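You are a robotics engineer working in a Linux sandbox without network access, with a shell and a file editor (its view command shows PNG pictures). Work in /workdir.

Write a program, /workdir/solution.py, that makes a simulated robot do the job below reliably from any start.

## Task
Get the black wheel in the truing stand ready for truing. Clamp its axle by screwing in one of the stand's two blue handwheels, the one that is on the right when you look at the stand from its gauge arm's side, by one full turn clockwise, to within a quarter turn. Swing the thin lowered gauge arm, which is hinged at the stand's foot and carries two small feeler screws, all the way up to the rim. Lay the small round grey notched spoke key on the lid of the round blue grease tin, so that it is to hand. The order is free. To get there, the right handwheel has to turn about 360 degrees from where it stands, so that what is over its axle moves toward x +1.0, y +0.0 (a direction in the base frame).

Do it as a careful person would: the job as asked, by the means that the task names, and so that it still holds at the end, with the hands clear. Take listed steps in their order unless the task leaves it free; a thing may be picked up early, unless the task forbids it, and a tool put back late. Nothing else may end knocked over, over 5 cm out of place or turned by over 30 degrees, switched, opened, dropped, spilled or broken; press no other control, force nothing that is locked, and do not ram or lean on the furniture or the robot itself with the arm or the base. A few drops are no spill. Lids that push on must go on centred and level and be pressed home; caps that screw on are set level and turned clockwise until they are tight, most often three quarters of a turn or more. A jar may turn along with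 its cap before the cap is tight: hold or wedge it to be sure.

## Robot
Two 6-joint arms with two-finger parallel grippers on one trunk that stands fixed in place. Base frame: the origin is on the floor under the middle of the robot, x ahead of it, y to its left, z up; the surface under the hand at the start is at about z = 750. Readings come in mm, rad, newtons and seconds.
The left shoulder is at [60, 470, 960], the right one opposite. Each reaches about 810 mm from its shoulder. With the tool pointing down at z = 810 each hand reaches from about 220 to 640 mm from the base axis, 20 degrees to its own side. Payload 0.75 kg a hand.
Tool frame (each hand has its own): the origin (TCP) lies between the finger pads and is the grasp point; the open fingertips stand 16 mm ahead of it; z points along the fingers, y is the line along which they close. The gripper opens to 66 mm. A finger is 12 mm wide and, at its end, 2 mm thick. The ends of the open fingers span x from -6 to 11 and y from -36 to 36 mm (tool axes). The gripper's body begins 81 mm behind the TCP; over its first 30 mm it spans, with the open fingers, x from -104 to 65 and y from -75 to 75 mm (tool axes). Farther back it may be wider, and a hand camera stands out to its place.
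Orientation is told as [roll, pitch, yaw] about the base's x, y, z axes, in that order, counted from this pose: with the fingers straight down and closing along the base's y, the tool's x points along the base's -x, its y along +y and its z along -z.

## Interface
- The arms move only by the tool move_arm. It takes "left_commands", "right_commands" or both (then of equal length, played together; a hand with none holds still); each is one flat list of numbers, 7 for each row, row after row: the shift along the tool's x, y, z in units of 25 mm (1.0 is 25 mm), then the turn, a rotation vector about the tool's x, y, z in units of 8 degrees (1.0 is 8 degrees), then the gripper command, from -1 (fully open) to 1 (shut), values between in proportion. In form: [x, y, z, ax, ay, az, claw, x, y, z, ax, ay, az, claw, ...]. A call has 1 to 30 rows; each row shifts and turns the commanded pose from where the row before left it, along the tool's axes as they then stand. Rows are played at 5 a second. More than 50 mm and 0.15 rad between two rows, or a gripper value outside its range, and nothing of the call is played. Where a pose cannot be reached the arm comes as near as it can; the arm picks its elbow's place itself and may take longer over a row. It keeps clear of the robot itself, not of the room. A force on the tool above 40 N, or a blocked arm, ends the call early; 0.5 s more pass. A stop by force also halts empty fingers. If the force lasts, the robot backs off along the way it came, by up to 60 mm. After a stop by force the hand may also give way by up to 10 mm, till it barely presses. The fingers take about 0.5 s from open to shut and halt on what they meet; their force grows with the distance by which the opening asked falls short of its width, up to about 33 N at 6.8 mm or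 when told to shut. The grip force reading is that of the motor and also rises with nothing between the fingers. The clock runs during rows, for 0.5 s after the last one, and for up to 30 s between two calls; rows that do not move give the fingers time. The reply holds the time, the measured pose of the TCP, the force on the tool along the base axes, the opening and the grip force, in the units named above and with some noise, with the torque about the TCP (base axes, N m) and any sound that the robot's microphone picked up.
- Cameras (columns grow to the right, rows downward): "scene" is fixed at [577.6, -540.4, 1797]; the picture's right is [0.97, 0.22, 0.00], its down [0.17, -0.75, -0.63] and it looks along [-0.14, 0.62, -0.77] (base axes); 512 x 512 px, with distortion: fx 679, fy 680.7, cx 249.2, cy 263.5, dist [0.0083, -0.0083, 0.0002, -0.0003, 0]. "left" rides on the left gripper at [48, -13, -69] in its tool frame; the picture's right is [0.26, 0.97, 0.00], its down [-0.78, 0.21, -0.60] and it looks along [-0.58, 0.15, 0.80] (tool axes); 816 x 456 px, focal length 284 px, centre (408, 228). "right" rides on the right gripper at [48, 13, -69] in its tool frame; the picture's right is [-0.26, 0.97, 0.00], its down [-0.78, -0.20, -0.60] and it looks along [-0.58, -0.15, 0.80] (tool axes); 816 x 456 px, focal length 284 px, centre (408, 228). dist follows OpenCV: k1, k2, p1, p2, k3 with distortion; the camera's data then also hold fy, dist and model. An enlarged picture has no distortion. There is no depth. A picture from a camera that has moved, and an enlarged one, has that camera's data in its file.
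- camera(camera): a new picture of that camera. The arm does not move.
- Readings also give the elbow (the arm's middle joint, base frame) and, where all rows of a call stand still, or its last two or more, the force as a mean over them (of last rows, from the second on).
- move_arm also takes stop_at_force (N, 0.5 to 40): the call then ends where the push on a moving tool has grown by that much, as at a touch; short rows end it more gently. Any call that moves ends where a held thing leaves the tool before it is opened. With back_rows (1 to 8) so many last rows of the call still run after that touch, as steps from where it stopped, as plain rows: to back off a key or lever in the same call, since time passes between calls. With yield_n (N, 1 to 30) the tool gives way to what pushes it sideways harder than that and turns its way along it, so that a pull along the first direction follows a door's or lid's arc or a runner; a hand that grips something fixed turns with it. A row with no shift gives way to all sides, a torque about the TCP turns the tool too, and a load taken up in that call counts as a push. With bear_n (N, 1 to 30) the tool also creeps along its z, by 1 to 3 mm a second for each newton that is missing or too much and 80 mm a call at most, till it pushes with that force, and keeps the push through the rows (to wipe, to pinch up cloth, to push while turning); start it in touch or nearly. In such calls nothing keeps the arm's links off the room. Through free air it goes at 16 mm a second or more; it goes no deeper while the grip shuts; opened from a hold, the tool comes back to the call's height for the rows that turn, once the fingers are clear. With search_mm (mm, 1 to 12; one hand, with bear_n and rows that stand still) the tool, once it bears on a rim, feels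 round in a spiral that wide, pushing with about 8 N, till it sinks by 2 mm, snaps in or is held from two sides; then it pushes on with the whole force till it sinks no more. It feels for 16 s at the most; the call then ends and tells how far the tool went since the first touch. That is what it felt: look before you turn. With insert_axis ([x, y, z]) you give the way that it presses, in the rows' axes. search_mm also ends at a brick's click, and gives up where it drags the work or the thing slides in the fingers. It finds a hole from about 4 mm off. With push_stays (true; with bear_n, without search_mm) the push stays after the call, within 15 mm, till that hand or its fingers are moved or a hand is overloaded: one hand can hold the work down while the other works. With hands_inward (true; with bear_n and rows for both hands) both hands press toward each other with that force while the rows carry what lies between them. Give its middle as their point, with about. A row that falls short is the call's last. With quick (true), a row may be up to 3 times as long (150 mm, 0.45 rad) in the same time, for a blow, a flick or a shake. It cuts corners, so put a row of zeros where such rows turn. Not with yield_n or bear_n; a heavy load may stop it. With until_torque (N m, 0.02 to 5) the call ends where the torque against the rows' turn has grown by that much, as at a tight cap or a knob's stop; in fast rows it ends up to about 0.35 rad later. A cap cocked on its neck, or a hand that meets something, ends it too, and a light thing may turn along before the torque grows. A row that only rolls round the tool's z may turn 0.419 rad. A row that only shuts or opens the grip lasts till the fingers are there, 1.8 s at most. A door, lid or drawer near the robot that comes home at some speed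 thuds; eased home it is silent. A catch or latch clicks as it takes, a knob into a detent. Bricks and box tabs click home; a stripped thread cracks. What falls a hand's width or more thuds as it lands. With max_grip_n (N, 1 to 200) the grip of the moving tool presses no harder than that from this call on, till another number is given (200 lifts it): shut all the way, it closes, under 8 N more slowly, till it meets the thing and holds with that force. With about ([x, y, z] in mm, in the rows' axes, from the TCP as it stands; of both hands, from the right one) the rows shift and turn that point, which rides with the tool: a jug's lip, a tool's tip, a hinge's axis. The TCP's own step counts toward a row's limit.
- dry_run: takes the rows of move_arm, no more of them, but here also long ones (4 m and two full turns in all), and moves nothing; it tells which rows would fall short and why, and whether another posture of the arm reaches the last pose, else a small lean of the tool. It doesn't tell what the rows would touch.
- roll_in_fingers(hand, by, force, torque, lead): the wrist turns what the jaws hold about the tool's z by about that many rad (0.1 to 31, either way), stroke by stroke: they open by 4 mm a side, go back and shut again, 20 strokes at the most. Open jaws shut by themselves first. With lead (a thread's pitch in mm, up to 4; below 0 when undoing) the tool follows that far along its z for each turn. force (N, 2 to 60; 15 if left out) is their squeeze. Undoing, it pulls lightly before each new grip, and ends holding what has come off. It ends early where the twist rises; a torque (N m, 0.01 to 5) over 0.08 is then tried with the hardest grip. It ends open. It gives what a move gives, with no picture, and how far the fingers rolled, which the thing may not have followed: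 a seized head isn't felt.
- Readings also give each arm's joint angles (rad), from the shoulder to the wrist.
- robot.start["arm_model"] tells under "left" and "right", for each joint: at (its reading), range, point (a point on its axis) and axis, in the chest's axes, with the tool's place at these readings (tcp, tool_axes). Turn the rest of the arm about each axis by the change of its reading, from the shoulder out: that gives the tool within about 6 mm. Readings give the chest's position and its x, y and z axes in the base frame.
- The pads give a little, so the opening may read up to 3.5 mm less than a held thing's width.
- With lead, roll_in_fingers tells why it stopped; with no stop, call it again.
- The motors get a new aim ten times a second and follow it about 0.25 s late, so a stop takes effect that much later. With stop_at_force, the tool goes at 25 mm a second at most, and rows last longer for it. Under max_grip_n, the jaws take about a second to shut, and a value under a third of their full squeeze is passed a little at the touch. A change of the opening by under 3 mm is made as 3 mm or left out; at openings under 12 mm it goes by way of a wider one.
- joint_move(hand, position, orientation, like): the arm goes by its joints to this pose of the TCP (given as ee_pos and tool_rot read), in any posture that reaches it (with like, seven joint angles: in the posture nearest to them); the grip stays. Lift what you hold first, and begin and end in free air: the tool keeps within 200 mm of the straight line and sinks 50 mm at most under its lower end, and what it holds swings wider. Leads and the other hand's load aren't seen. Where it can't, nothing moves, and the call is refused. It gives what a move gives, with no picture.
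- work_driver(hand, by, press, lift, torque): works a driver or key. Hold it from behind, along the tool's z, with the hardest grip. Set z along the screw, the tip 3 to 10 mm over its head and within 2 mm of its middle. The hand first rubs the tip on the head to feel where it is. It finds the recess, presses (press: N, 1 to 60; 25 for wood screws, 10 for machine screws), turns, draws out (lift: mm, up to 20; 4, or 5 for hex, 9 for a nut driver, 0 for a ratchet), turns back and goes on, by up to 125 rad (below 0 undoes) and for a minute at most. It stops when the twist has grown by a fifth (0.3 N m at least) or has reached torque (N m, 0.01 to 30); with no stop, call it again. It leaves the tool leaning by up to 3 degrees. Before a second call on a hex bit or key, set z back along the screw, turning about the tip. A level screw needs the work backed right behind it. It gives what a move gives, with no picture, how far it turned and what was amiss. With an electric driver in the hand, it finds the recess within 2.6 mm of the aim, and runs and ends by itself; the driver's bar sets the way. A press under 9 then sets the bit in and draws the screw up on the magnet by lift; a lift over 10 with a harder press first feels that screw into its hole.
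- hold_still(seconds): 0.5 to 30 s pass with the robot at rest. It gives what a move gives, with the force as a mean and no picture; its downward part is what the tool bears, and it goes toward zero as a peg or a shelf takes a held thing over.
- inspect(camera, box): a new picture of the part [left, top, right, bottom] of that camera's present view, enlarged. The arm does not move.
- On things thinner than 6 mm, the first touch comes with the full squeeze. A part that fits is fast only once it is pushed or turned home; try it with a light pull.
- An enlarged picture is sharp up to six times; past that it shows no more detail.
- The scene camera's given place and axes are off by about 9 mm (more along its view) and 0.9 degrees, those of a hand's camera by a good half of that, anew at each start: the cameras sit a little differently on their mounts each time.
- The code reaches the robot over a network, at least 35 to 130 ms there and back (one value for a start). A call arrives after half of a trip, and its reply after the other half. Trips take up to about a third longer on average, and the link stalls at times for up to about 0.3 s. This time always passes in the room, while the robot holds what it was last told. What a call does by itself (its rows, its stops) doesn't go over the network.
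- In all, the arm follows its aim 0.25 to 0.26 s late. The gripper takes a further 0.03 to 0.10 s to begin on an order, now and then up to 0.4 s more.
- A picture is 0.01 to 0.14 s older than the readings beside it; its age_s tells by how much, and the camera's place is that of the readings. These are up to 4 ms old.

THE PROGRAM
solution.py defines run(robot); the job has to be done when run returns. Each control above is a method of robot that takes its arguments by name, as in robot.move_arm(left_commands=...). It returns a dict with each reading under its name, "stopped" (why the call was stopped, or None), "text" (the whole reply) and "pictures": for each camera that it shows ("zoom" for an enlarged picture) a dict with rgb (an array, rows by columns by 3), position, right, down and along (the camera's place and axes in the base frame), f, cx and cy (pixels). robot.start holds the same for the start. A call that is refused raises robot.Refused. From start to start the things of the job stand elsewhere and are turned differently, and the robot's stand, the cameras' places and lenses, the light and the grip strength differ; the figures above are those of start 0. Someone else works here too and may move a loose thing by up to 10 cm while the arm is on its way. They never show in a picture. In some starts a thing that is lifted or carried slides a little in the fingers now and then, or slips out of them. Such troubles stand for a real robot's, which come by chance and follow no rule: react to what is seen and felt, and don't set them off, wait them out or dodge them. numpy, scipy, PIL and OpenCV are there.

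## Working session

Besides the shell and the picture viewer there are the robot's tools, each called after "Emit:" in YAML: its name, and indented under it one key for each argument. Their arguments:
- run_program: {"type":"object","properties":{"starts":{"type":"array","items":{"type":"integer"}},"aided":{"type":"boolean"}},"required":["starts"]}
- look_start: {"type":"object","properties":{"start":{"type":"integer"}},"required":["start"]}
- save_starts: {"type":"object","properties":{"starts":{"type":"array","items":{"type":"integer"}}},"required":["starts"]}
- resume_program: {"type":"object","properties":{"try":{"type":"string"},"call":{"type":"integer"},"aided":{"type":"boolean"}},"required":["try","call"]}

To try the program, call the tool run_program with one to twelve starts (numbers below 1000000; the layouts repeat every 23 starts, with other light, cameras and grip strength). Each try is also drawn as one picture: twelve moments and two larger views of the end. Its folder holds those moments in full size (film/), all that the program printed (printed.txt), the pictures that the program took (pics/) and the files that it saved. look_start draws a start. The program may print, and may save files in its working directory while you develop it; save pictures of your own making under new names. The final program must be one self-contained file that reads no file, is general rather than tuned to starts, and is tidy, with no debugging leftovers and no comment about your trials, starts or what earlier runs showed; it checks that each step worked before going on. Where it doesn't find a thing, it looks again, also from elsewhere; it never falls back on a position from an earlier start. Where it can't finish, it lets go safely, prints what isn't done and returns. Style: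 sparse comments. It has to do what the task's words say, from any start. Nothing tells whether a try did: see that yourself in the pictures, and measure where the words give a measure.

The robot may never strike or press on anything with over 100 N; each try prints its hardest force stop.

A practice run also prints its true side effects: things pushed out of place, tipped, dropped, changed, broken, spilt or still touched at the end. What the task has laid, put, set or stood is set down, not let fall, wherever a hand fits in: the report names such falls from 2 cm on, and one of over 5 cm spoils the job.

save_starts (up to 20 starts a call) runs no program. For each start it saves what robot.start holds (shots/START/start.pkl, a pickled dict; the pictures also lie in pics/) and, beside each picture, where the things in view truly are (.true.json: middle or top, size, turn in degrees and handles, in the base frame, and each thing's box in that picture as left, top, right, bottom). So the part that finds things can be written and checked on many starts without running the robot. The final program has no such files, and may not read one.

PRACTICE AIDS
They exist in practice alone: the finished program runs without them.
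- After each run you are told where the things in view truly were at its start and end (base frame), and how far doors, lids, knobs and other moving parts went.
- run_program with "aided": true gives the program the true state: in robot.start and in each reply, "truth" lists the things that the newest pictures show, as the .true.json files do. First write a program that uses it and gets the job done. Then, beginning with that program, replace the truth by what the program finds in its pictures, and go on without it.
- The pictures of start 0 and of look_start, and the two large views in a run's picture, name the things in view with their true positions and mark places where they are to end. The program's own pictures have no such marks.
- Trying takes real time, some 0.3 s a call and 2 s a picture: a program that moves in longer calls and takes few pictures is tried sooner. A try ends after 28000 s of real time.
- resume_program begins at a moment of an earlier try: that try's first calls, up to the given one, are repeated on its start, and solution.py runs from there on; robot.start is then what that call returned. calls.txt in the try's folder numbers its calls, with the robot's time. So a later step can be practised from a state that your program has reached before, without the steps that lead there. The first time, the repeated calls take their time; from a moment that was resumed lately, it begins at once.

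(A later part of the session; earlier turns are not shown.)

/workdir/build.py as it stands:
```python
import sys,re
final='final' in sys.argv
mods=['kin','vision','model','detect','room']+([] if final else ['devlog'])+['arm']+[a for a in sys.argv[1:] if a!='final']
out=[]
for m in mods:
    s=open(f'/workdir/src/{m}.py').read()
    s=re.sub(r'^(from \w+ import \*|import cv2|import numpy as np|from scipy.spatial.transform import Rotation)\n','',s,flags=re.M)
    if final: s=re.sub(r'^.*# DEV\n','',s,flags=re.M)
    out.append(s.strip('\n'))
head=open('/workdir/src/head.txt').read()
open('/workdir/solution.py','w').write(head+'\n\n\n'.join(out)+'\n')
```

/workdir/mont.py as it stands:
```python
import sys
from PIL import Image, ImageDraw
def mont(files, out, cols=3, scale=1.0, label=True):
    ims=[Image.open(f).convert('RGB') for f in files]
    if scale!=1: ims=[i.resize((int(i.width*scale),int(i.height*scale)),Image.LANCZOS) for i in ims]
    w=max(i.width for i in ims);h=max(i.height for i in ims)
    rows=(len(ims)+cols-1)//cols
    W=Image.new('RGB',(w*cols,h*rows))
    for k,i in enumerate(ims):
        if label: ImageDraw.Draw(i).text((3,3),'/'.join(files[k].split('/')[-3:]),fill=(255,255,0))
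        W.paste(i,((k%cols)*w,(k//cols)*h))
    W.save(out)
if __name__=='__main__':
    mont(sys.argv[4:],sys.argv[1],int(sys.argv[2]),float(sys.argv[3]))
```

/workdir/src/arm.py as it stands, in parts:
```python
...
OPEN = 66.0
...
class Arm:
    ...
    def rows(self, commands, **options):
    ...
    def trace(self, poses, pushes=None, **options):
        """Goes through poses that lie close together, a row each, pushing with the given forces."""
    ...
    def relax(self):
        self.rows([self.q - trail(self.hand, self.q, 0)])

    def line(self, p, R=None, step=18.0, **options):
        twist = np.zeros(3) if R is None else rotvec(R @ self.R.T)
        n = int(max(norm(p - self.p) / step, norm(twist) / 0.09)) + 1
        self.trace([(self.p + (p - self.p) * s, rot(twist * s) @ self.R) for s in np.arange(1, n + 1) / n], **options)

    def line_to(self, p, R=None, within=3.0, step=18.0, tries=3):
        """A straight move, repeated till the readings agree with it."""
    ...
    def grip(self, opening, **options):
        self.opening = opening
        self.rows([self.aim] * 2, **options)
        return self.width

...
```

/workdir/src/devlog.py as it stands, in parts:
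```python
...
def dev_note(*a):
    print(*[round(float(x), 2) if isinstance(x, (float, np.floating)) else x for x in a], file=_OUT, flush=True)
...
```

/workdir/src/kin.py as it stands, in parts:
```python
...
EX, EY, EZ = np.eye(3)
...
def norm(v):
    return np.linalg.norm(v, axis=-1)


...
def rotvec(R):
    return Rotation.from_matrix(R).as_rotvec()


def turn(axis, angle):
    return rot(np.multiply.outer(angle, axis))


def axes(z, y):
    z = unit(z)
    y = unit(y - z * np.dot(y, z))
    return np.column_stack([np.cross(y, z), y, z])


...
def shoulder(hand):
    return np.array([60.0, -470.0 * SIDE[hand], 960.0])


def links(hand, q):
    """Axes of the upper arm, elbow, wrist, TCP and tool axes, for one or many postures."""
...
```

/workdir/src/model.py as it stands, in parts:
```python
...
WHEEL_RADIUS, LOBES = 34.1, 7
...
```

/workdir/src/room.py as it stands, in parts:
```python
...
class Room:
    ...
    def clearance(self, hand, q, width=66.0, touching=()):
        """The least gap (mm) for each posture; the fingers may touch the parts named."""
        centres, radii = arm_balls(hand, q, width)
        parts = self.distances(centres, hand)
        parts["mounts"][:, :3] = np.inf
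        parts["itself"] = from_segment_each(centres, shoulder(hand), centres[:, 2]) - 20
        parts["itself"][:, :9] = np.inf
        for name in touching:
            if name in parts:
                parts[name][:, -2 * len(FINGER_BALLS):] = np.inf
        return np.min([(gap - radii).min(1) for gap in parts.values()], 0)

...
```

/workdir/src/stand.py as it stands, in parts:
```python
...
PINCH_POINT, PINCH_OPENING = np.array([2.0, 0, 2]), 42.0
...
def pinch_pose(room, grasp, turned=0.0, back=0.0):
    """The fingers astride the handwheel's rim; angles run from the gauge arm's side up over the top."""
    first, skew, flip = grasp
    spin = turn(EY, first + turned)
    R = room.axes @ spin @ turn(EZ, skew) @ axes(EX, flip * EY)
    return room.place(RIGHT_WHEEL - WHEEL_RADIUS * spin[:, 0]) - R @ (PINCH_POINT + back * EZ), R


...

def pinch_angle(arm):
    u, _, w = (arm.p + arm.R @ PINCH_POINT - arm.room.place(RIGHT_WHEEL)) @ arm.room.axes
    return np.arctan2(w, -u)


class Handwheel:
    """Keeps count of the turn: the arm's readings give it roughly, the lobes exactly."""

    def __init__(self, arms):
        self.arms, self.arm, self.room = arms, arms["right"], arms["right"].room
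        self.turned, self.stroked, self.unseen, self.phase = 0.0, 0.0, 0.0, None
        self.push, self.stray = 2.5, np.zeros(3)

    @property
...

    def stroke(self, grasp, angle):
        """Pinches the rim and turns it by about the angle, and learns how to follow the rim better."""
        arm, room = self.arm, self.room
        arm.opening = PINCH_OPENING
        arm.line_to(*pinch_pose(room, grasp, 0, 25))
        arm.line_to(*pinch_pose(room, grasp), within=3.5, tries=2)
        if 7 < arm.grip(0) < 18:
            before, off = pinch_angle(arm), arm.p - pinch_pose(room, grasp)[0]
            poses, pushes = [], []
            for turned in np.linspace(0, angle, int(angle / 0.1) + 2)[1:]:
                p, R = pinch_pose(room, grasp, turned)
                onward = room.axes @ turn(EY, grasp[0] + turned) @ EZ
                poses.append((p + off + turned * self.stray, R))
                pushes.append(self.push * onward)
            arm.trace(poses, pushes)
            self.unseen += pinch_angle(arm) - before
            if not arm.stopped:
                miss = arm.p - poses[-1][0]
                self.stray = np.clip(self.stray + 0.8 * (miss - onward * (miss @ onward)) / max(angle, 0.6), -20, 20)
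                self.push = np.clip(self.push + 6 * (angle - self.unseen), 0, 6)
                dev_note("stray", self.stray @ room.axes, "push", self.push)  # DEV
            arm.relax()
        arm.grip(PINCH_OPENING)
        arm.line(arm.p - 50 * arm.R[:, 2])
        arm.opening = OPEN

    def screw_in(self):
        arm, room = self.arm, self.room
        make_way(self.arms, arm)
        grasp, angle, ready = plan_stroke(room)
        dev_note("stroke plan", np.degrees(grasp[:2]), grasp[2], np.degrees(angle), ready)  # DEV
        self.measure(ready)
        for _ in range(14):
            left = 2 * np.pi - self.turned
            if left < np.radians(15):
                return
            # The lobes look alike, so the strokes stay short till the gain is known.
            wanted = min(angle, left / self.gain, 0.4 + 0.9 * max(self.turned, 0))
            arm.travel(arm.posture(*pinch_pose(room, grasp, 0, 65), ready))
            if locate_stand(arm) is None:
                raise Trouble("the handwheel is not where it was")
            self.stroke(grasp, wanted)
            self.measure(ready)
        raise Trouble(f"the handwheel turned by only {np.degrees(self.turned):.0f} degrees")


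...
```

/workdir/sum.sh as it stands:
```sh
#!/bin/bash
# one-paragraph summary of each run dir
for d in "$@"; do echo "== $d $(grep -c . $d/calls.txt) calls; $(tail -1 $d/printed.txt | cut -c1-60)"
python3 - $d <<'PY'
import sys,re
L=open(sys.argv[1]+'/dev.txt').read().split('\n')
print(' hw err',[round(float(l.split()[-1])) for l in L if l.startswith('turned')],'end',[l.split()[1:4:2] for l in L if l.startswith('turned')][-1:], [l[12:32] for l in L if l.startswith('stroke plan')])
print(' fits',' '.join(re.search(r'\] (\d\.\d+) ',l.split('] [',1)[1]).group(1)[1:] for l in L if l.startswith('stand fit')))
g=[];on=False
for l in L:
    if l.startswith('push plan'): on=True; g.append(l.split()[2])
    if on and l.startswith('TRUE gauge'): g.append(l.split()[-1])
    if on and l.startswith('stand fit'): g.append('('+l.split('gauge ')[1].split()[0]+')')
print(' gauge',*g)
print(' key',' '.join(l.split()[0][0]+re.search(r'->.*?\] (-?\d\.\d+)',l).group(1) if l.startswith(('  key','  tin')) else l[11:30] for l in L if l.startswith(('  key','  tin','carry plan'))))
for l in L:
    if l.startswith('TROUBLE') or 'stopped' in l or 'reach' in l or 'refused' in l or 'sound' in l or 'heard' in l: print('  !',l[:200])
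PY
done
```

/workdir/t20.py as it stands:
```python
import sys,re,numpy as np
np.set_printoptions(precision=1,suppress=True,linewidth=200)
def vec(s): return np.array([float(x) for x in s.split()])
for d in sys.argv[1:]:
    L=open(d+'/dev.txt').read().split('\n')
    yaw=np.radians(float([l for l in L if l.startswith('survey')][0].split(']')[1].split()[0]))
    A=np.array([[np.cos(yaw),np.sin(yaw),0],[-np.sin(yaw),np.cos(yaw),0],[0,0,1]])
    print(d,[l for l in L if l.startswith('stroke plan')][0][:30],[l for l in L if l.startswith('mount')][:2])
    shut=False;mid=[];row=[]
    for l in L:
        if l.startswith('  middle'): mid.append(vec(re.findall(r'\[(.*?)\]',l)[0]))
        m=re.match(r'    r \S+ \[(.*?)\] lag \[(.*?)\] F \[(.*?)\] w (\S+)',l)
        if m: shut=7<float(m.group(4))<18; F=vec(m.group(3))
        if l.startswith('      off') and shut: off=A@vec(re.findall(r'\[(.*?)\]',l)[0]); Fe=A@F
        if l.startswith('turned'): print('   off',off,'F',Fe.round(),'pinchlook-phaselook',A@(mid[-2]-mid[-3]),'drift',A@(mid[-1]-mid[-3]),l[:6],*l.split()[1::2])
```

```bash
cd /workdir && ./sum.sh runs/024_start*; python3 t20.py runs/024_start{7,15,8} | cut -c1-150; grep -h stray runs/024_start{7,15,8}/dev.txt
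```

```text
== runs/024_start15 153 calls; Done: the axle is clamped, the gauge arm is up and the spoke
 hw err [3, -2, -18, -6, -6, -2, 2] end [['361.23', '363.9']] ['[25.  0.] 1 62.0 [ 0']
 fits .53 .78 .61 .75 .59 .77 .57 .79 .59 .78 .58 .76 .55 .77 .59 .7 .66 .73 .72 .72
 gauge right (31.61) (31.03) 6.0 5.4 (5.19) 0.8 -0.4 (-0.54) right (-0.62)
 key t0.99 t0.63 k0.0 k0.75 right [ 90. 124.] [ k0.66 k0.6 t0.99 t0.99 k0.89
  !     r 169.8 [ 228.  -511.9 1480.7] lag [0. 6. 6. 0. 0. 0.] F [ -5.  -1. -10.] w 65.7  ["right hand out of reach, approached as far as the arm can: row 17 (row 17: the arm can't take that pose from thi
  ! TROUBLE the right arm was stopped: out of reach
== runs/024_start2 171 calls; Done: the axle is clamped, the gauge arm is up and the spoke
 hw err [-2, -1, -7, -2, -5, -4, -2, -1] end [['356.82', '356.7']] ['[-30.   0.] 1 62.0 [']
 fits .6 .7 .6 .67 .6 .67 .61 .68 .6 .72 .61 .7 .61 .73 .62 .72 .61 .68 .74 .69 .7 .7
 gauge left (31.15) (31.86) 7.3 4.6 4.4 (4.34) -0.0 -0.5 -0.9 -1.0 -0.9 (-1.08) left (-1.07)
 key t0.99 t0.89 k0.03 k0.59 left [180. 102.] [  k0.67 k0.67 t0.84 t1.0 k0.92
== runs/024_start3 193 calls; Done: the axle is clamped, the gauge arm is up and the spoke
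 hw err [-3, -1, -9, -6, -5, 0, -2, -1] end [['355.74', '356.9']] ['[-30.   0.] 1 62.0 [']
 fits .7 .81 .72 .72 .7 .74 .71 .74 .71 .74 .73 .77 .71 .79 .71 .76 .72 .67 .72 .7 .67 .73
 gauge left (31.67) (31.88) 7.8 5.1 5.0 (4.86) 0.9 -1.3 -1.4 (-1.25) right (-1.36)
 key t0.99 t0.66 k0.0 k0.65 left [315.  80.] [  k0.82 k0.79 left [330.  60.] [  k0.81 k0.77 t0.32 k0.67 left [315.  60.] [  k0.87 k0.82 t0.8 t0.93 k0.55
  ! TROUBLE the spoke key is not in the fingers
== runs/024_start4 169 calls; Done: the axle is clamped, the gauge arm is up and the spoke
 hw err [0, -6, -3, -5, -5, -2, -4, 1] end [['355.74', '355.3']] ['[-35.   0.] 1 62.0 [']
 fits .7 .69 .7 .71 .73 .76 .7 .73 .73 .7 .72 .72 .72 .7 .72 .73 .73 .75 .7 .75 .74 .73
 gauge right (31.67) (32.06) 6.9 4.3 4.2 (4.13) -0.3 -0.5 -1.0 -1.2 -1.3 (-1.31) right (-1.29)
 key t0.99 t0.99 k0.14 k0.71 left [300. 102.] [  k0.73 k0.68 t0.72 t1.0 k0.9
== runs/024_start7 167 calls; Done: the axle is clamped, the gauge arm is up and the spoke
 hw err [0, -2, 4, 5, -3, -2, 5] end [['346.04', '345.2']] ['[-40.   6.] 1 62.0 [']
 fits .65 .61 .64 .66 .64 .66 .64 .69 .62 .65 .64 .65 .65 .67 .65 .7 .69 .69 .67 .67
 gauge right (31.8) (32.18) 7.4 4.8 4.3 (4.19) 1.2 -0.4 -0.7 -0.8 (-0.76) right (-0.78)
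 key t0.99 t0.97 k0.06 k0.72 left [300.  90.] [  k0.7 k0.71 t0.92 t0.99 k0.89
== runs/024_start8 164 calls; Done: the axle is clamped, the gauge arm is up and the spoke
 hw err [3, -2, 9, -14, 4, -6, 10] end [['361.27', '358.5']] ['[-30.   0.] 1 62.0 [']
 fits .72 .84 .72 .8 .76 .69 .7 .82 .74 .7 .71 .83 .76 .68 .73 .77 .78 .71 .72 .76
 gauge left (31.77) (31.68) 8.4 8.2 6.0 5.8 (5.81) 0.6 -2.1 -2.3 (-2.23) right (-2.25)
 key t0.99 t0.97 k0.14 k0.58 left [ 60. 102.] [1 k0.61 k0.05 t0.56 k0.0 k0.5 left [ 45. 124.] [1 k0.5 k0.5 t0.94 t0.91 t0.99 k0.84
  ! TROUBLE the spoke key is not where it was
runs/024_start7 stroke plan [-40.   6.] 1 62.0 ['mount [-4.4  0.7 -4.1] 0.87', 'mount [-3.8  0.   4.5] 0.93']
   off [-1.   1.5 -5.1] F [ 18.  18. -11.] pinchlook-phaselook [ 2.1 -4.8 -3.2] drift [ 0.1 -1.6  0.5] turned 15.24 14.8 15.67 -0.44
   off [-1.5  2.6 -5. ] F [ -6.  -2. -14.] pinchlook-phaselook [ 1.1 -3.  -8.4] drift [ 0.3 -0.1 -2. ] turned 40.71 39.8 28.02 -2.26
   off [-2.7  3.9  4.4] F [-25. -20.  -6.] pinchlook-phaselook [ 2.5 -3.9 -5.1] drift [ 4.  -0.8 -1.1] turned 102.16 100.3 60.12 3.79
   off [0.8 0.2 0.9] F [-21. -18.  -9.] pinchlook-phaselook [ 2.1 -1.8 -2.2] drift [1.4 2.2 1.1] turned 165.51 163.3 59.56 4.53
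   off [-1.1 -0.   3.4] F [-19. -14.  -4.] pinchlook-phaselook [ 0.  -2.8 -9. ] drift [ 5.4 -0.1  0.7] turned 226.24 223.9 63.34 -3.31
   off [ 0.1 -0.1 -0.4] F [-25. -22.  -8.] pinchlook-phaselook [-1.3 -3.  -5.7] drift [ 2.3  0.2 -0.2] turned 281.02 278.6 57.2 -2.32
   off [ 1.1 -0.4  2.3] F [-20. -18.  -8.] pinchlook-phaselook [ 1.6 -3.7 -5.3] drift [ 2.1  1.3 -1.7] turned 346.04 345.2 60.1 5.48
runs/024_start15 stroke plan [25.  0.] 1 62.0 [ ['mount [-2.1  0.6  1.4] 0.92', 'mount [-1.1  5.7  2.5] 0.75']
   off [ 0.9 -3.9 -6.5] F [ -7. -11. -22.] pinchlook-phaselook [-4.8 -4.4  6. ] drift [-9.3 -1.1  0. ] turned 18.82 21.0 15.96 2.86
   off [ 0.7 -2.5 -5.5] F [-13.  -9. -22.] pinchlook-phaselook [-0.5 -1.6  6.5] drift [-2.  -0.2 -0.1] turned 58.75 60.6 38.98 -1.54
   off [-0.7  1.5 -0.4] F [-17.  -5. -14.] pinchlook-phaselook [ 0.4 -0.9  7.1] drift [2.  0.2 0.9] turned 122.66 125.6 78.23 -17.9
   off [-1.9  1.1 -1.6] F [-19.  -5. -16.] pinchlook-phaselook [ 0.9 -1.4  5.1] drift [ 0.1 -0.4  0.2] turned 188.25 191.4 76.74 -6.17
   off [-3.2  0.  -2.1] F [-20.  -6. -17.] pinchlook-phaselook [ 0.8 -0.6  4.5] drift [ 0.9  0.2 -0.6] turned 255.02 258.1 79.53 -5.53
   off [-2.1  0.3  1.7] F [-18.  -5. -11.] pinchlook-phaselook [-1.1 -0.5  5.2] drift [0.7 0.6 1. ] turned 315.85 318.0 69.96 -1.57
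   off [-2.8 -1.6 -1.3] F [-15.  -7. -15.] pinchlook-phaselook [-0.1 -0.9  5.8] drift [-0.   0.1 -0.8] turned 361.23 363.9 48.76 2.08
runs/024_start8 stroke plan [-30.   0.] 1 62.0 ['mount [-5.  -1.   5.3] 0.91', 'mount [ 1.5  0.2 -2.3] 0.95']
   off [ 0.   4.6 -3.2] F [ -0.   4. -13.] pinchlook-phaselook [-3.4 -4.2 -4.1] drift [ 0.5 -0.1 -1.5] turned 21.92 19.2 18.58 3.34
   off [-1.4  6.6 -0.2] F [ -0.   6. -11.] pinchlook-phaselook [-1.6 -4.1 -4.7] drift [ 0.9 -1.4 -1.1] turned 65.34 64.8 42.86 -2.47
   off [ 0.8  4.  -3. ] F [-17.  -7. -11.] pinchlook-phaselook [ 2.8 -5.7  2.2] drift [-0.5  0.1  1.2] turned 133.37 130.5 56.4 9.18
   off [-0.   1.1  5.9] F [-19.  -8.  -6.] pinchlook-phaselook [-3.3 -1.7 -7.8] drift [ 1.4 -0.5  0.5] turned 199.84 199.4 72.76 -14.0
   off [0.5 0.3 1.4] F [-20. -10.  -8.] pinchlook-phaselook [ 2.5 -3.5 -2.5] drift [ 3.8  1.3 -1.2] turned 271.39 268.6 65.07 3.73
   off [ 0.7 -0.1  2.2] F [-18.  -9.  -7.] pinchlook-phaselook [-2.8 -3.2 -4.4] drift [ 0.7 -0.8  2. ] turned 334.83 334.6 65.91 -6.11
   off [ 1.5 -1.4 -5.2] F [ -2.  -2. -14.] pinchlook-phaselook [ 3.2 -5.2  1.2] drift [1.9 0.7 0.2] turned 361.27 358.5 16.32 9.51
stray [-3.2  1.7 -1. ] push 3.26
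stray [-5.5  4.7 -1.1] push 4.16
stray [-8.4  7.8 -0.1] push 4.1
stray [-8.1  8.  -0.2] push 4.36
stray [-9.6  8.1  0.4] push 4.22
stray [-9.5  8.   0.3] push 4.72
stray [-9.4  7.8  0.3] push 4.92
stray [ 4.7 -5.7 -5.2] push 3.23
stray [  7.3  -8.9 -10.6] push 3.32
stray [  7.3  -7.8 -11. ] push 1.62
stray [  7.3  -7.  -12.1] push 0.08
stray [  7.4  -7.  -13.5] push 0.0
stray [  7.3  -6.7 -12.2] push 0.0
stray [  7.5  -8.2 -12.6] push 0.1
stray [-0.5  5.9 -0.1] push 2.95
stray [-1.9 13.   0.2] push 2.93
stray [-0.4 15.8 -0.7] push 3.52
stray [-2.3 16.8  0.5] push 2.39
stray [-2.5 17.1  0.6] push 2.07
stray [-2.9 17.1  0.9] push 1.66
stray [-1.6 15.   1. ] push 2.49
```

```bash
cd /workdir && cat > t21.py <<'EOF'
import sys,re,glob,numpy as np
np.set_printoptions(precision=1,suppress=True,linewidth=200)
def vec(s): return np.array([float(x) for x in s.split()])
runs=[]
for d in sys.argv[1:]:
    L=open(d+'/dev.txt').read().split('\n')
    yaw=np.radians(float([l for l in L if l.startswith('survey')][0].split(']')[1].split()[0]))
    A=np.array([[np.cos(yaw),np.sin(yaw),0],[-np.sin(yaw),np.cos(yaw),0],[0,0,1]])
    sp=[l for l in L if l.startswith('stroke plan')][0]
    first=vec(re.findall(r'\[(.*?)\]',sp)[0])[0]; full=float(sp.split(']')[1].split()[1])
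    shut=False;rows=[];turned=stroked=true=0
    for l in L:
        m=re.match(r'    r \S+ \[(.*?)\] lag \[(.*?)\] F \[(.*?)\] w (\S+)',l)
        if m: shut=7<float(m.group(4))<18
        if l.startswith('      off') and shut: off=A@vec(re.findall(r'\[(.*?)\]',l)[0])
        if l.startswith('turned'):
            t,tr,mv,er=[float(x) for x in l.split()[1::2]]
            gain=np.clip((turned+28.6)/(stroked+28.6),.7,1.3)
            wanted=min(full,(360-turned)/gain,22.9+.9*turned)
            a=np.radians(first+wanted); tan=np.array([np.sin(a),0,np.cos(a)])
            rows.append((wanted,mv,np.degrees(off@tan/34),tr-true)); turned,stroked,true=t,stroked+mv,tr
    runs.append(np.array(rows)); print(d,*np.array(rows).round(),sep=' ')
def errs(f):
    out=[]
    for r in runs:
        T=S=0
        for row in r:
            e=f(row); g=np.clip((T+28.6)/(S+28.6),.7,1.3); out.append(row[3]-g*e); T+=row[3]; S+=e
    out=np.array(out); return out.std().round(1),np.sort(np.abs(out))[-5:]
for k in (0,.25,.4,.5,.6,.75,1): print('blend',k,*errs(lambda r:(1-k)*r[0]+k*r[1]),'   miss',*errs(lambda r:r[0]+k*r[2]))
EOF
python3 t21.py runs/023_start* runs/024_start*
```

```text
runs/023_start1 [23. 14. -9. 14.] [34. 34.  1. 40.] [62. 56. -8. 63.] [62. 62. -1. 68.] [62. 62. -1. 67.] [62. 59. -3. 65.] [42. 38. -5. 44.]
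runs/023_start15 [23. 16. -6. 21.] [41. 35. -4. 38.] [62. 70.  6. 63.] [62. 68.  3. 59.] [62. 70.  1. 56.] [62. 64.  1. 53.] [62. 64.  1. 52.] [22. 14. -8. 18.]
runs/023_start18 [23. 26.  3. 20.] [40. 47.  4. 36.] [62. 69.  4. 58.] [62. 71.  6. 54.] [62. 65.  2. 57.] [62. 66.  2. 55.] [62. 67.  3. 54.] [31. 32.  0. 24.]
runs/023_start28 [23. 20. -3. 23.] [48. 45. -2. 52.] [62. 60. -2. 76.] [62. 60. -5. 72.] [62. 62. -1. 75.] [50. 52.  1. 63.]
runs/023_start6 [23. 19. -4. 22.] [ 42.  31. -11.  43.] [62. 55. -9. 65.] [ 62.  49. -12.  64.] [62. 57. -6. 66.] [62. 52. -9. 64.] [28. 30.  2. 35.]
runs/023_start7 [23. 19. -5. 23.] [ 45.  31. -14.  29.] [62. 58. -4. 64.] [62. 73. 12. 74.] [62. 64.  3. 66.] [62. 56. -5. 45.] [57. 62.  7. 64.]
runs/024_start15 [23. 16. -6. 21.] [40. 39. -3. 40.] [62. 78. -1. 65.] [62. 77. -3. 66.] [62. 80. -6. 67.] [62. 70. -3. 60.] [50. 49. -5. 46.]
runs/024_start2 [23. 24.  0. 23.] [42. 46.  1. 41.] [62. 70.  3. 60.] [62. 63. -2. 53.] [62. 63. -2. 53.] [62. 60. -3. 48.] [62. 66. -1. 55.] [32. 29. -3. 24.]
runs/024_start3 [23. 18. -5. 17.] [37. 43.  5. 39.] [62. 73. 10. 58.] [62. 70.  7. 54.] [62. 68.  5. 52.] [62. 71.  8. 59.] [62. 69.  5. 54.] [35. 30. -6. 24.]
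runs/024_start4 [23. 25.  1. 24.] [45. 38. -8. 32.] [62. 71.  1. 63.] [62. 68.  1. 58.] [62. 73.  6. 60.] [62. 63. -3. 52.] [62. 62. -5. 50.] [26. 19. -5. 17.]
runs/024_start7 [23. 16. -8. 15.] [37. 28. -8. 25.] [60. 60.  5. 60.] [62. 60.  2. 63.] [62. 63.  5. 61.] [62. 57. -1. 55.] [62. 60.  4. 67.]
runs/024_start8 [23. 19. -5. 19.] [43. 43. -1. 46.] [62. 56. -4. 66.] [62. 73.  8. 69.] [62. 65.  2. 69.] [62. 66.  4. 66.] [24. 16. -9. 24.]
blend 0 6.2 [14.3 14.4 15.6 17.3 18.1]    miss 6.2 [14.3 14.4 15.6 17.3 18.1]
blend 0.25 5.2 [12.  12.2 12.7 13.  17.1]    miss 5.3 [11.  12.1 12.4 13.2 17.1]
blend 0.4 4.8 [10.5 10.6 10.8 11.4 16.5]    miss 4.8 [ 9.5 10.8 10.9 11.7 16.6]
blend 0.5 4.7 [ 9.5  9.9 10.3 10.4 16.1]    miss 4.6 [ 8.9  9.9 10.7 10.8 16.2]
blend 0.6 4.6 [ 8.8  9.   9.2 10.2 15.6]    miss 4.4 [ 8.2  9.   9.6 10.7 15.8]
blend 0.75 4.6 [ 9.   9.  10.  12.4 15. ]    miss 4.2 [ 8.   8.1  9.2 10.5 15.2]
blend 1 5.2 [10.8 11.4 13.7 14.  18.5]    miss 4.3 [ 9.  10.3 10.3 11.6 14.2]
```

```bash
cd /workdir && grep -n -B8 -A14 "TROUBLE" runs/024_start15/dev.txt | cut -c1-420; echo; grep -n -A75 "scene key" runs/024_start3/dev.txt | grep -v "^[0-9]*-view\|route\|arrived" | cut -c1-170 | head -120
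```

```text
244-view 22 stand
245-stand fit [ 0.8  0.8 -6.7] [-2.4  3.   2. ] 0.59 0.33 2 gauge 30.2 0.0 0.0
246-  middle [ 509.7 -495.6 1110.8] tilt [ 2.4 -3.  -2. ]
247-view 23 phase
248-phase 12.46 [38. 53. 64. 65. 65. 47. 36. 33. 32. 31. 32. 33.]
249-turned 361.23 true 363.9 moved 48.76 error 2.08
250-route 3 [ 69.9 142.4  74.7  74.1]
251-    r 169.8 [ 228.  -511.9 1480.7] lag [0. 6. 6. 0. 0. 0.] F [ -5.  -1. -10.] w 65.7  ["right hand out of reach, approached as far as the arm can: row 17 (row 17: the arm can't take that pose from this posture; short by 31.0 mm and 0.087 rad)"]
252:TROUBLE the right arm was stopped: out of reach
253-route 3 [148.6 117.6  73.2  83.8]
254-    r 171.4 [ 231.1 -515.4 1478.4] lag [-20. -15.  11.  24.  -9. -17.] F [ -3.  -0. -17.] w 65.7  
255-    r 176.8 [ 288.8 -305.2 1238.1] lag [ -7.  -4.  16.  -4.  -9. -12.] F [-11.  -9. -18.] w 65.7  
256-  arrived [ -3.9  -6.1   1.4  -1.7  -6.1 -10. ] [ 0.4 -1.5  1.3]
257-route 3 [ 83.2  89.7 106.3 114. ]
258-    r 184.2 [ 480.8 -112.1  993.6] lag [-1.  2. -2.  2.  9. 10.] F [2. 2. 7.] w 65.7  
259-    r 185.2 [ 485.7 -100.3  974.9] lag [-2.  7. -6.  5. 12.  8.] F [ 1. -1.  4.] w 65.7  
260-  arrived [ 1.7  5.4 -3.1  2.7  8.6  6.4] [-1.3  0.  -2.5]
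261-view 24 tin
262-  tin [550. -92. 750.] -> [ 562.3 -110.8  758.1] 0.99 [99. 99. 99. 99.]
263-push plan right [110.  24.  30.] [100.  16.  45.] [-0.5  0.2  2.7 -1.8 -1.2  0.8]
264-route 3 [114.3  73.9 113.1  82.8]
265-    r 193.9 [ 468.  -365.4 1499.4] lag [ 6. 31.  0. -1.  6. -6.] F [12.  4.  8.] w 65.7  
266-    r 194.8 [ 467.1 -376.5 1492.8] lag [ 5. 28. -2. -1.  0. -2.] F [14.  2. 11.] w 65.7  

358:scene key [array([284. , -69.5, 750. ]), array([315.5, 571. , 750. ])]
360-    l 279.4 [291.1  -4.4 883.5] lag [-3.  3.  5.  4.  3. -9.] F [ 2. -2.  7.] w 65.8  
363-  tin [348.6 167.5 749.4] -> [357.2 165.  748.2] 0.66 [66. 53.]
365-  key [357.2 165.  820.2] -> [354.4 155.  829.6] 0.0 [0.]
367-  key [284.  -69.5 750. ] -> [294.3 -58.7 750. ] 0.65 [ 5. 65. 18.  5.]
368-carry plan left [315.  80.] [ 1.2  0.8  1.1 -0.1  1.1  0.4]
370-    l 284.8 [286.7 -51.7 834.5] lag [-4.  8.  9.  7. -1.  5.] F [-8. 22. -0.] w 65.8  
373-  key [294.3 -58.7 750. ] -> [292.7 -59.2 750.9] 0.82 [82. 82.  4.]
374-    l 286.3 [289.3 -56.6 790.8] lag [-0.  8.  9. -0.  9.  1.] F [-8. 19.  3.] w 51.9  
375-TRUE round spoke key [360.0, -102.0, 753.0]
376-      off [-1.4  0.6 -1.9] [ 0.5 -0.3 -0.6]
378-  key [292.7 -59.2 750.9] -> [ 355.8 -102.3  752.7] 0.79 [ 4. 79.  4.]
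379-    l 288.0 [282.7 -48.9 850.5] lag [-3. 49. -0. -0. -4.  2.] F [ 11. -21.  -4.] w 51.9  
380-      off [1.  0.8 0.6] [-0.1 -0.   0.2]
381-carry plan left [330.  60.] [ 1.2  0.8  1.2 -0.5  0.8  1. ]
383-    l 290.1 [322.  -83.7 827.6] lag [-0. 10. -5.  7.  8. -4.] F [ 2. -4.  6.] w 65.8  
385-    l 290.9 [323.1 -82.9 829.4] lag [ 5. 52.  3. -2.  1.  4.] F [  8. -24.  -6.] w 65.8  
386-      off [-0.7  0.9 -1.9] [-0.  -0.2 -0. ]
388-  key [ 355.8 -102.3  752.7] -> [ 358.2 -103.5  754.5] 0.81 [81. 81.  6.  6.  5.]
389-    l 292.4 [346.1 -93.6 789.5] lag [ 2.  8. 18. -1.  4.  0.] F [-10.  21.   4.] w 51.9  
390-      off [ 0.4  2.7 -4.6] [0.6 0.1 0.1]
391-    l 293.2 [346.3 -99.3 795.1] lag [-3. 61. -1.  3.  8. -3.] F [-0.  3. -8.] w 51.9  
392-      off [ 0.6 -3.   1. ] [-0.4  0.   0.1]
393-    l 294.1 [346.4 -99.4 799.3] lag [ -2.  58. -11.   5.   9.  -5.] F [  8. -18.  -7.] w 51.9  
394-      off [ 0.7 -3.1  5.2] [-0.7 -0.2 -0. ]
396-  key [ 358.2 -103.5  754.5] -> [ 358.8 -103.1  750.9] 0.77 [77. 76.  5.]
397-    l 295.4 [ 354.9 -101.4  774.1] lag [ 6.  5. 17. -2. -1. 11.] F [-10.  24.   4.] w 51.9  
398-      off [-2.2  0.7 -2.8] [0.2 0.3 0.3]
399-    l 296.2 [ 358.9 -104.3  779.4] lag [ 4. 59. -1.  4.  5. -2.] F [-2.  4. -7.] w 51.9  
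400-      off [ 1.8 -2.2  2.5] [-0.3 -0.1 -0.2]
401-    l 297.4 [ 358.8 -102.   768.8] lag [ -5.   7. -20.  13.  24. -16.] F [-2.  4. 10.] w 52.4  
402-      off [1.7 0.1 1.9] [0.5 0.1 0.1]
403-    l 298.1 [ 360.3 -107.1  776.7] lag [  0.  32. -30.  12.  22. -18.] F [-9. 22.  3.] w 51.9  
404-    l 299.5 [ 360.1 -108.1  777.1] lag [ -0.  32. -32.  19.  19. -22.] F [-4.  6.  2.] w 0.0  
405-    l 300.7 [348.  -94.5 789.2] lag [-3. 54. -7.  5. 12.  0.] F [ 10. -26.  -6.] w 0.0  
406-      off [ 1.7  1.4 -1.4] [-0.1 -0.2  0.5]
407-TROUBLE the spoke key is not in the fingers
408-    l 302.1 [323.  -79.3 842.7] lag [-5. 50. -7.  6. -0. -3.] F [  8. -22.  -7.] w 0.0  
409-      off [1.3 0.3 1.6] [-0.1 -0.1  0.2]
411-    l 308.8 [ 301.8  470.1 1159.5] lag [  8.  30. -10.  -6.  -4.   4.] F [10. -1.  7.] w 66.0  
413:scene key [array([ 353., -110.,  750.]), array([314. , 572.5, 750. ])]
415-    l 316.4 [406.   77.6 913.1] lag [-3.  4. 14.  8.  4.  3.] F [-10.  16.  -0.] w 66.0  
416-    l 318.6 [ 358.9 -106.9  891.8] lag [-3. 12. -1.  3. 21.  0.] F [-9. 21.  1.] w 66.0  
419-  tin [357.2 165.  748.2] -> [357.6 183.4 732.3] 0.32 [32.]
421-  key [ 353. -110.  750.] -> [ 363.5 -102.6  754.1] 0.67 [66. 67.  6.  5.  5.  5.]
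422-carry plan left [315.  60.] [ 1.2  0.8  1.3 -0.3  0.6  0.6]
424-    l 325.7 [338.7 -75.6 832.9] lag [-1. 50. -3.  3.  7. -9.] F [  9. -20.  -5.] w 66.0  
427-  key [ 363.5 -102.6  754.1] -> [ 357.5 -100.9  752.7] 0.87 [87. 87.  5.  6.]
428-    l 327.2 [347.  -88.3 790. ] lag [ 1.  0. 26.  4. -0. -1.] F [-9. 18.  5.] w 52.0  
429-      off [-0.3  2.4 -2.4] [0.  0.3 0.4]
430-    l 327.9 [348.9 -92.2 792.3] lag [-0.  5. 18.  2. -5.  1.] F [-8. 21.  3.] w 52.0  
431-      off [ 1.6 -1.5 -0.1] [-0.3 -0.2 -0. ]
433-  key [ 357.5 -100.9  752.7] -> [ 358.2 -102.2  751.1] 0.82 [82. 82.  8.  6.  5.]
434-    l 329.3 [ 355.3 -100.5  774.9] lag [ 5.  6. 19. -4. -6.  6.] F [-10.  22.   4.] w 52.0  
435-      off [-1.5  0.4 -2.2] [0.1 0.1 0.1]
436-    l 330.1 [ 357.  -100.1  776.9] lag [ 3. 53. 17.  6. -3. -2.] F [-2.  3. -9.] w 52.0  
437-      off [ 0.2  0.8 -0.2] [-0.   0.3  0.1]
438-    l 331.3 [356.9 -99.  768.7] lag [ -5.  -4.  19.  12.  10. -12.] F [-9. 23.  8.] w 52.2  
439-      off [0.1 1.9 1.6] [ 0.3  0.2 -0.2]
440-    l 332.1 [356.8 -99.1 768.7] lag [ 0. 28.  6. -0.  0.  0.] F [  7. -16.  -3.] w 52.0  
441-    l 333.3 [357.5 -98.4 768.5] lag [-1. 27.  7.  0.  0. -2.] F [ 4. -8.  0.] w 33.4  
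442-TRUE round spoke key [362.0, -100.0, 754.0]
443-    l 334.7 [348.2 -90.1 789.8] lag [-4. 52. -3.  8.  7. -8.] F [  9. -22.  -8.] w 33.4  
444-TRUE round spoke key [352.0, -91.0, 775.0]
445-      off [ 0.3  1.9 -0.9] [0.3 0.3 0.1]
446-    l 336.4 [316.6 -59.9 869.9] lag [ -4.  49. -10.  11.   8. -11.] F [  8. -18.  -5.] w 33.4  
447-TRUE round spoke key [321.0, -61.0, 855.0]
448-      off [0.5 0.3 1.2] [0.2 0.  0.1]
450-    l 340.7 [331.3 138.3 901.1] lag [ 2. 42. -9.  7.  0. -9.] F [  7. -16.  -4.] w 33.4  
451-TRUE round spoke key [333.0, 143.0, 885.0]
454-  tin [357.2 165.  748.2] -> [348.  163.  752.9] 0.8 [80. 54.]
455-    l 342.1 [346.6 162.8 855.5] lag [ 0.  3. -1.  6. -2. -6.] F [ 2. -4.  6.] w 33.4  
456-TRUE round spoke key [348.0, 167.0, 840.0]
457-      off [-0.   1.1 -1.3] [-0.1  0.1  0.1]
458-    l 343.4 [347.  161.7 841.6] lag [-2. -4. -4.  5. 11. -1.] F [ 2. -4.  9.] w 33.4  
459-TRUE round spoke key [349.0, 166.0, 826.0]
460-      off [0.4 0.  3.8] [-0.  -0.3  0.3]
461-    l 344.2 [347.  161.6 841.6] lag [ 1. 23.  6. -2. -1.  0.] F [  6. -13.  -0.] w 33.4  
462-    l 345.0 [346.7 161.4 843.6] lag [-0. 39.  6.  2. -1. -1.] F [  6. -10.  -7.] w 33.4  
463-TRUE round spoke key [349.0, 166.0, 828.0]
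464-      off [-0.3 -0.2  0.5] [-0.2  0.1  0.2]
465-    l 346.2 [346.3 161.2 844.1] lag [ 1. 38.  6.  4.  0. -0.] F [ 3. -6. -8.] w 45.4  
466-TRUE round spoke key [349.0, 166.0, 825.0]
467-    l 347.2 [345.6 160.4 859. ] lag [ 2. 36. 18.  3. -9. -1.] F [ -1.   2. -10.] w 45.4  
468-      off [-1.  -1.3  1.2] [-0.5  0.  -0.2]
469-    l 348.6 [317.6 133.4 913.4] lag [-2. 37. 21. -2. -8.  5.] F [ 0.  2. -9.] w 65.5  
470-      off [-0.8  0.   1.3] [-0.3 -0.2  0. ]
472-  tin [348.  163.  752.9] -> [348.6 161.7 753.1] 0.93 [93. 73.]
474-  key [348.6 161.7 825.1] -> [353.1 165.1 821.5] 0.55 [55. 55.]
475-laid [348.6 161.7 753.1] [353.1 165.1 821.5]
476-push plan right [70. 16. 15.] [80.  8. 45.] [ 0.4  0.5  2.3 -0.9 -1.1  0.5]
478-    l 355.7 [ 301.2  470.9 1163.8] lag [ 4. 26.  2. -5.  1.  5.] F [ 2. -1. -9.] w 65.5  
481-    r 359.5 [ 500.6 -479.3 1064.1] lag [-3. -0.  0.  0.  7.  3.] F [0. 0. 6.] w 65.5  
482-    r 360.4 [ 504.3 -464.5 1059. ] lag [-2. -0. -2.  2.  8. -1.] F [0. 2. 5.] w 65.5  
483-    r 361.8 [ 483.  -373.8 1022.1] lag [ -0.  -2.  -2.  13.  14. -11.] F [-0.  2.  4.] w 65.5  
484-    r 363.5 [ 363.8 -272.8  982.5] lag [ -6. -14.  -3. -11.  17.  11.] F [1. 0. 6.] w 65.5  
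487-stand fit [16.1 -2.2 -3.2] [-0.9  2.4  0.3] 0.73 0.84 1 gauge -1.36 0.73 1.0
488-  middle [ 664.6  -97.4 1092.4] tilt [ 0.9 -2.4 -0.3]
```

```bash
cd /workdir && python3 - <<'EOF'
import pickle,sys,numpy as np
sys.path.insert(0,'src')
from kin import *
np.set_printoptions(precision=2,suppress=True,linewidth=200)
def load(d):
    f=open(d+'/joints.pkl','rb');o=[]
    while True:
        try:o.append(pickle.load(f))
        except EOFError: return o
for r in load('runs/024_start15'):
    if 158<r[1]<178: print(r[1],r[3],links(r[0],r[3])[2]-shoulder(r[0]))
for r in load('runs/024_start3'):
    if 295<r[1]<303: print(r[1],r[3],r[2],links(r[0],r[3])[1],links(r[0],r[3])[2],r[5])
EOF
grep -n " 29[6-9]\.\| 30[01]\." runs/024_start3/calls.txt | cut -c1-250; ls runs/024_start3 | grep key | tr '\n' ' '; ls runs/024_start3/film
```

```text
162.0 [ 0.03 -0.98  2.64 -1.29  0.69 -0.02] [ 82.22   2.27 189.19]
169.8 [ 0.29 -0.98  1.73 -1.    0.55 -1.03] [ -8.49  -2.54 435.88]
171.4 [ 0.29 -0.96  1.7  -0.94  0.6  -0.98] [ -8.6   -2.53 442.1 ]
176.8 [ 0.63 -0.08  1.03 -0.    2.19  0.63] [227.53 164.56 478.2 ]
295.4 [ 1.19  1.02  0.96 -0.45  0.8   0.93] [ 1.18  1.01  0.94 -0.44  0.8   0.92] [ 166.53  203.53 1066.05] [268.86 -52.46 947.74] [-0.37, -0.13, -0.19]
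296.2 [ 1.19  1.02  0.94 -0.44  0.8   0.91] [ 1.18  0.96  0.94 -0.44  0.8   0.91] [ 167.94  203.91 1065.58] [272.36 -53.49 952.27] [-0.16, -0.13, -0.1]
297.4 [ 1.19  1.04  0.93 -0.44  0.8   0.92] [ 1.19  1.03  0.95 -0.46  0.78  0.93] [ 168.73  202.09 1060.01] [272.54 -53.67 942.48] [0.68, 0.0, 0.34]
298.1 [ 1.19  1.04  0.9  -0.43  0.82  0.9 ] [ 1.19  1.01  0.93 -0.44  0.8   0.92] [ 168.79  201.67 1058.8 ] [273.84 -57.43 950.01] [-0.29, -0.14, -0.19]
299.5 [ 1.18  1.04  0.9  -0.43  0.82  0.89] [ 1.19  1.01  0.93 -0.44  0.8   0.92] [ 169.03  201.75 1058.76] [274.38 -57.45 950.51] [-0.15, -0.09, -0.06]
300.7 [ 1.2   0.95  1.04 -0.47  0.78  0.96] [ 1.2   0.9   1.05 -0.47  0.77  0.96] [ 161.25  209.79 1085.05] [260.48 -45.21 962.05] [0.38, 0.17, 0.21]
302.1 [ 1.23  0.78  1.19 -0.47  0.82  0.99] [ 1.24  0.73  1.2  -0.48  0.82  0.99] [ 143.8   231.01 1131.64] [ 235.31  -29.98 1015.4 ] [-0.37, -0.15, -0.23]
152:152 296.2 s move_arm
153:153 297.4 s move_arm
154:154 298.1 s move_arm
155:155 299.5 s move_arm
156:156 300.7 s move_arm
v33_key.jpg v33_key.pkl v34_key.jpg v34_key.pkl v35_key.jpg v35_key.pkl v36_key.jpg v36_key.pkl v37_key.jpg v37_key.pkl v38_key.jpg v38_key.pkl v40_key.jpg v40_key.pkl v41_key.jpg v41_key.pkl v42_key.jpg v42_key.pkl v45_key.jpg v45_key.pkl 00_0s.png
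01_19s.png
02_46s.png
03_70s.png
04_96s.png
05_131s.png
06_158s.png
07_209s.png
08_235s.png
09_274s.png
10_326s.png
11_372s.png
```

```bash
cd /workdir && python3 mont.py o.png 2 0.9 runs/024_start3/v37_key.jpg runs/024_start3/v38_key.jpg runs/024_start3/v42_key.jpg runs/024_start3/film/10_326s.png; ls runs/024_start3/pics | tail -30 | tr '\n' ' '
```

```text
147_left.json 147_left.png 158_left.json 158_left.png 163_scene.json 163_scene.png 165_left.json 165_left.png 167_left.json 167_left.png 169_left.json 169_left.png 174_left.json 174_left.png 178_left.json 178_left.png 188_scene.json 188_scene.png 191_left.json 191_left.png 194_left.json 194_left.png 197_left.json 197_left.png 206_left.json 206_left.png 215_left.json 215_left.png 222_right.json 222_right.png 
```

View /workdir/o.png

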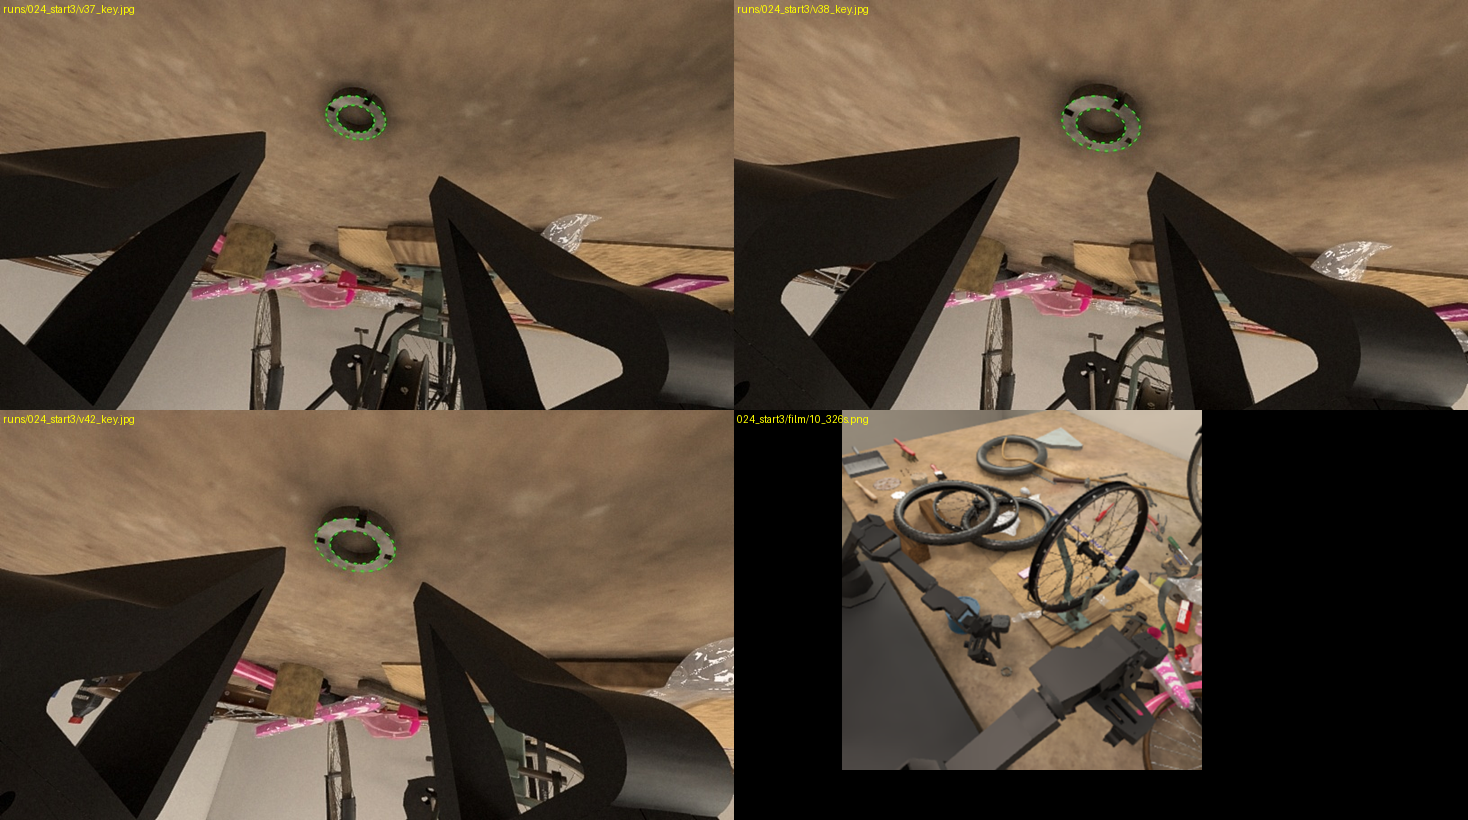

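```bash
cd /workdir && python3 - <<'EOF'
s=open('src/stand.py').read()
old=s[s.index("def pinch_angle(arm):"):s.index("class Handwheel:")]
s=s.replace(old,"")
old=s[s.index("    def stroke(self, grasp, angle):"):s.index("    def screw_in(self):")]
new='''    def roll(self, grasp, angle):
        """Takes the pinched rim round by about the angle, and learns from where the hand ends how to follow it."""
        arm, room = self.arm, self.room
        first, off = arm.R, arm.p - pinch_pose(room, grasp)[0]

        def pose(turned):
            p, R = pinch_pose(room, grasp, turned)
            return p + off + turned * self.stray, R

        def onward(turned):
            return room.axes @ turn(EY, grasp[0] + turned) @ EZ

        turns = np.linspace(0, angle, int(angle / 0.1) + 2)[1:]
        arm.trace([pose(turned) for turned in turns], self.push * onward(turns))
        rolled = rotvec(arm.R @ first.T) @ room.axes[:, 1]
        miss = arm.p - pose(rolled)[0]
        ahead = miss @ onward(rolled)
        self.unseen += rolled + 0.8 * ahead / WHEEL_RADIUS
        self.stray = np.clip(self.stray + 0.8 * (miss - ahead * onward(rolled)) / max(rolled, 0.6), -20, 20)
        self.push = np.clip(self.push - 0.17 * ahead, 0, 6)
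        dev_note("stray", self.stray @ room.axes, "push", self.push, "rolled", np.degrees(rolled), "ahead", ahead)  # DEV
        arm.relax()

    def stroke(self, grasp, angle):
        arm = self.arm
        arm.opening = PINCH_OPENING
        arm.line_to(*pinch_pose(self.room, grasp, 0, 25))
        arm.line_to(*pinch_pose(self.room, grasp), within=3.5, tries=2)
        if 7 < arm.grip(0) < 18:
            self.roll(grasp, angle)
        arm.grip(PINCH_OPENING)
        arm.line(arm.p - 50 * arm.R[:, 2])
        arm.opening = OPEN

'''
s=s.replace(old,new)
open('src/stand.py','w').write(s)
s=open('src/room.py').read()
s=s.replace('''        parts["itself"][:, :9] = np.inf
''','''        parts["itself"][:, :9] = np.inf
        # Straight over the shoulder the wrist cannot be led by rows.
        parts["itself"][:, 8] = norm(centres[:, 8, :2] - shoulder(hand)[:2]) + 25
''')
open('src/room.py','w').write(s)
EOF
python3 build.py stand key main && python3 - <<'EOF'
import sys; sys.path.insert(0,'/workdir/src')
from kin import *
print((np.eye(3)@turn(EY,np.array([0.1,0.2]))@EZ).shape)
EOF
```

```text
(2, 3)
```

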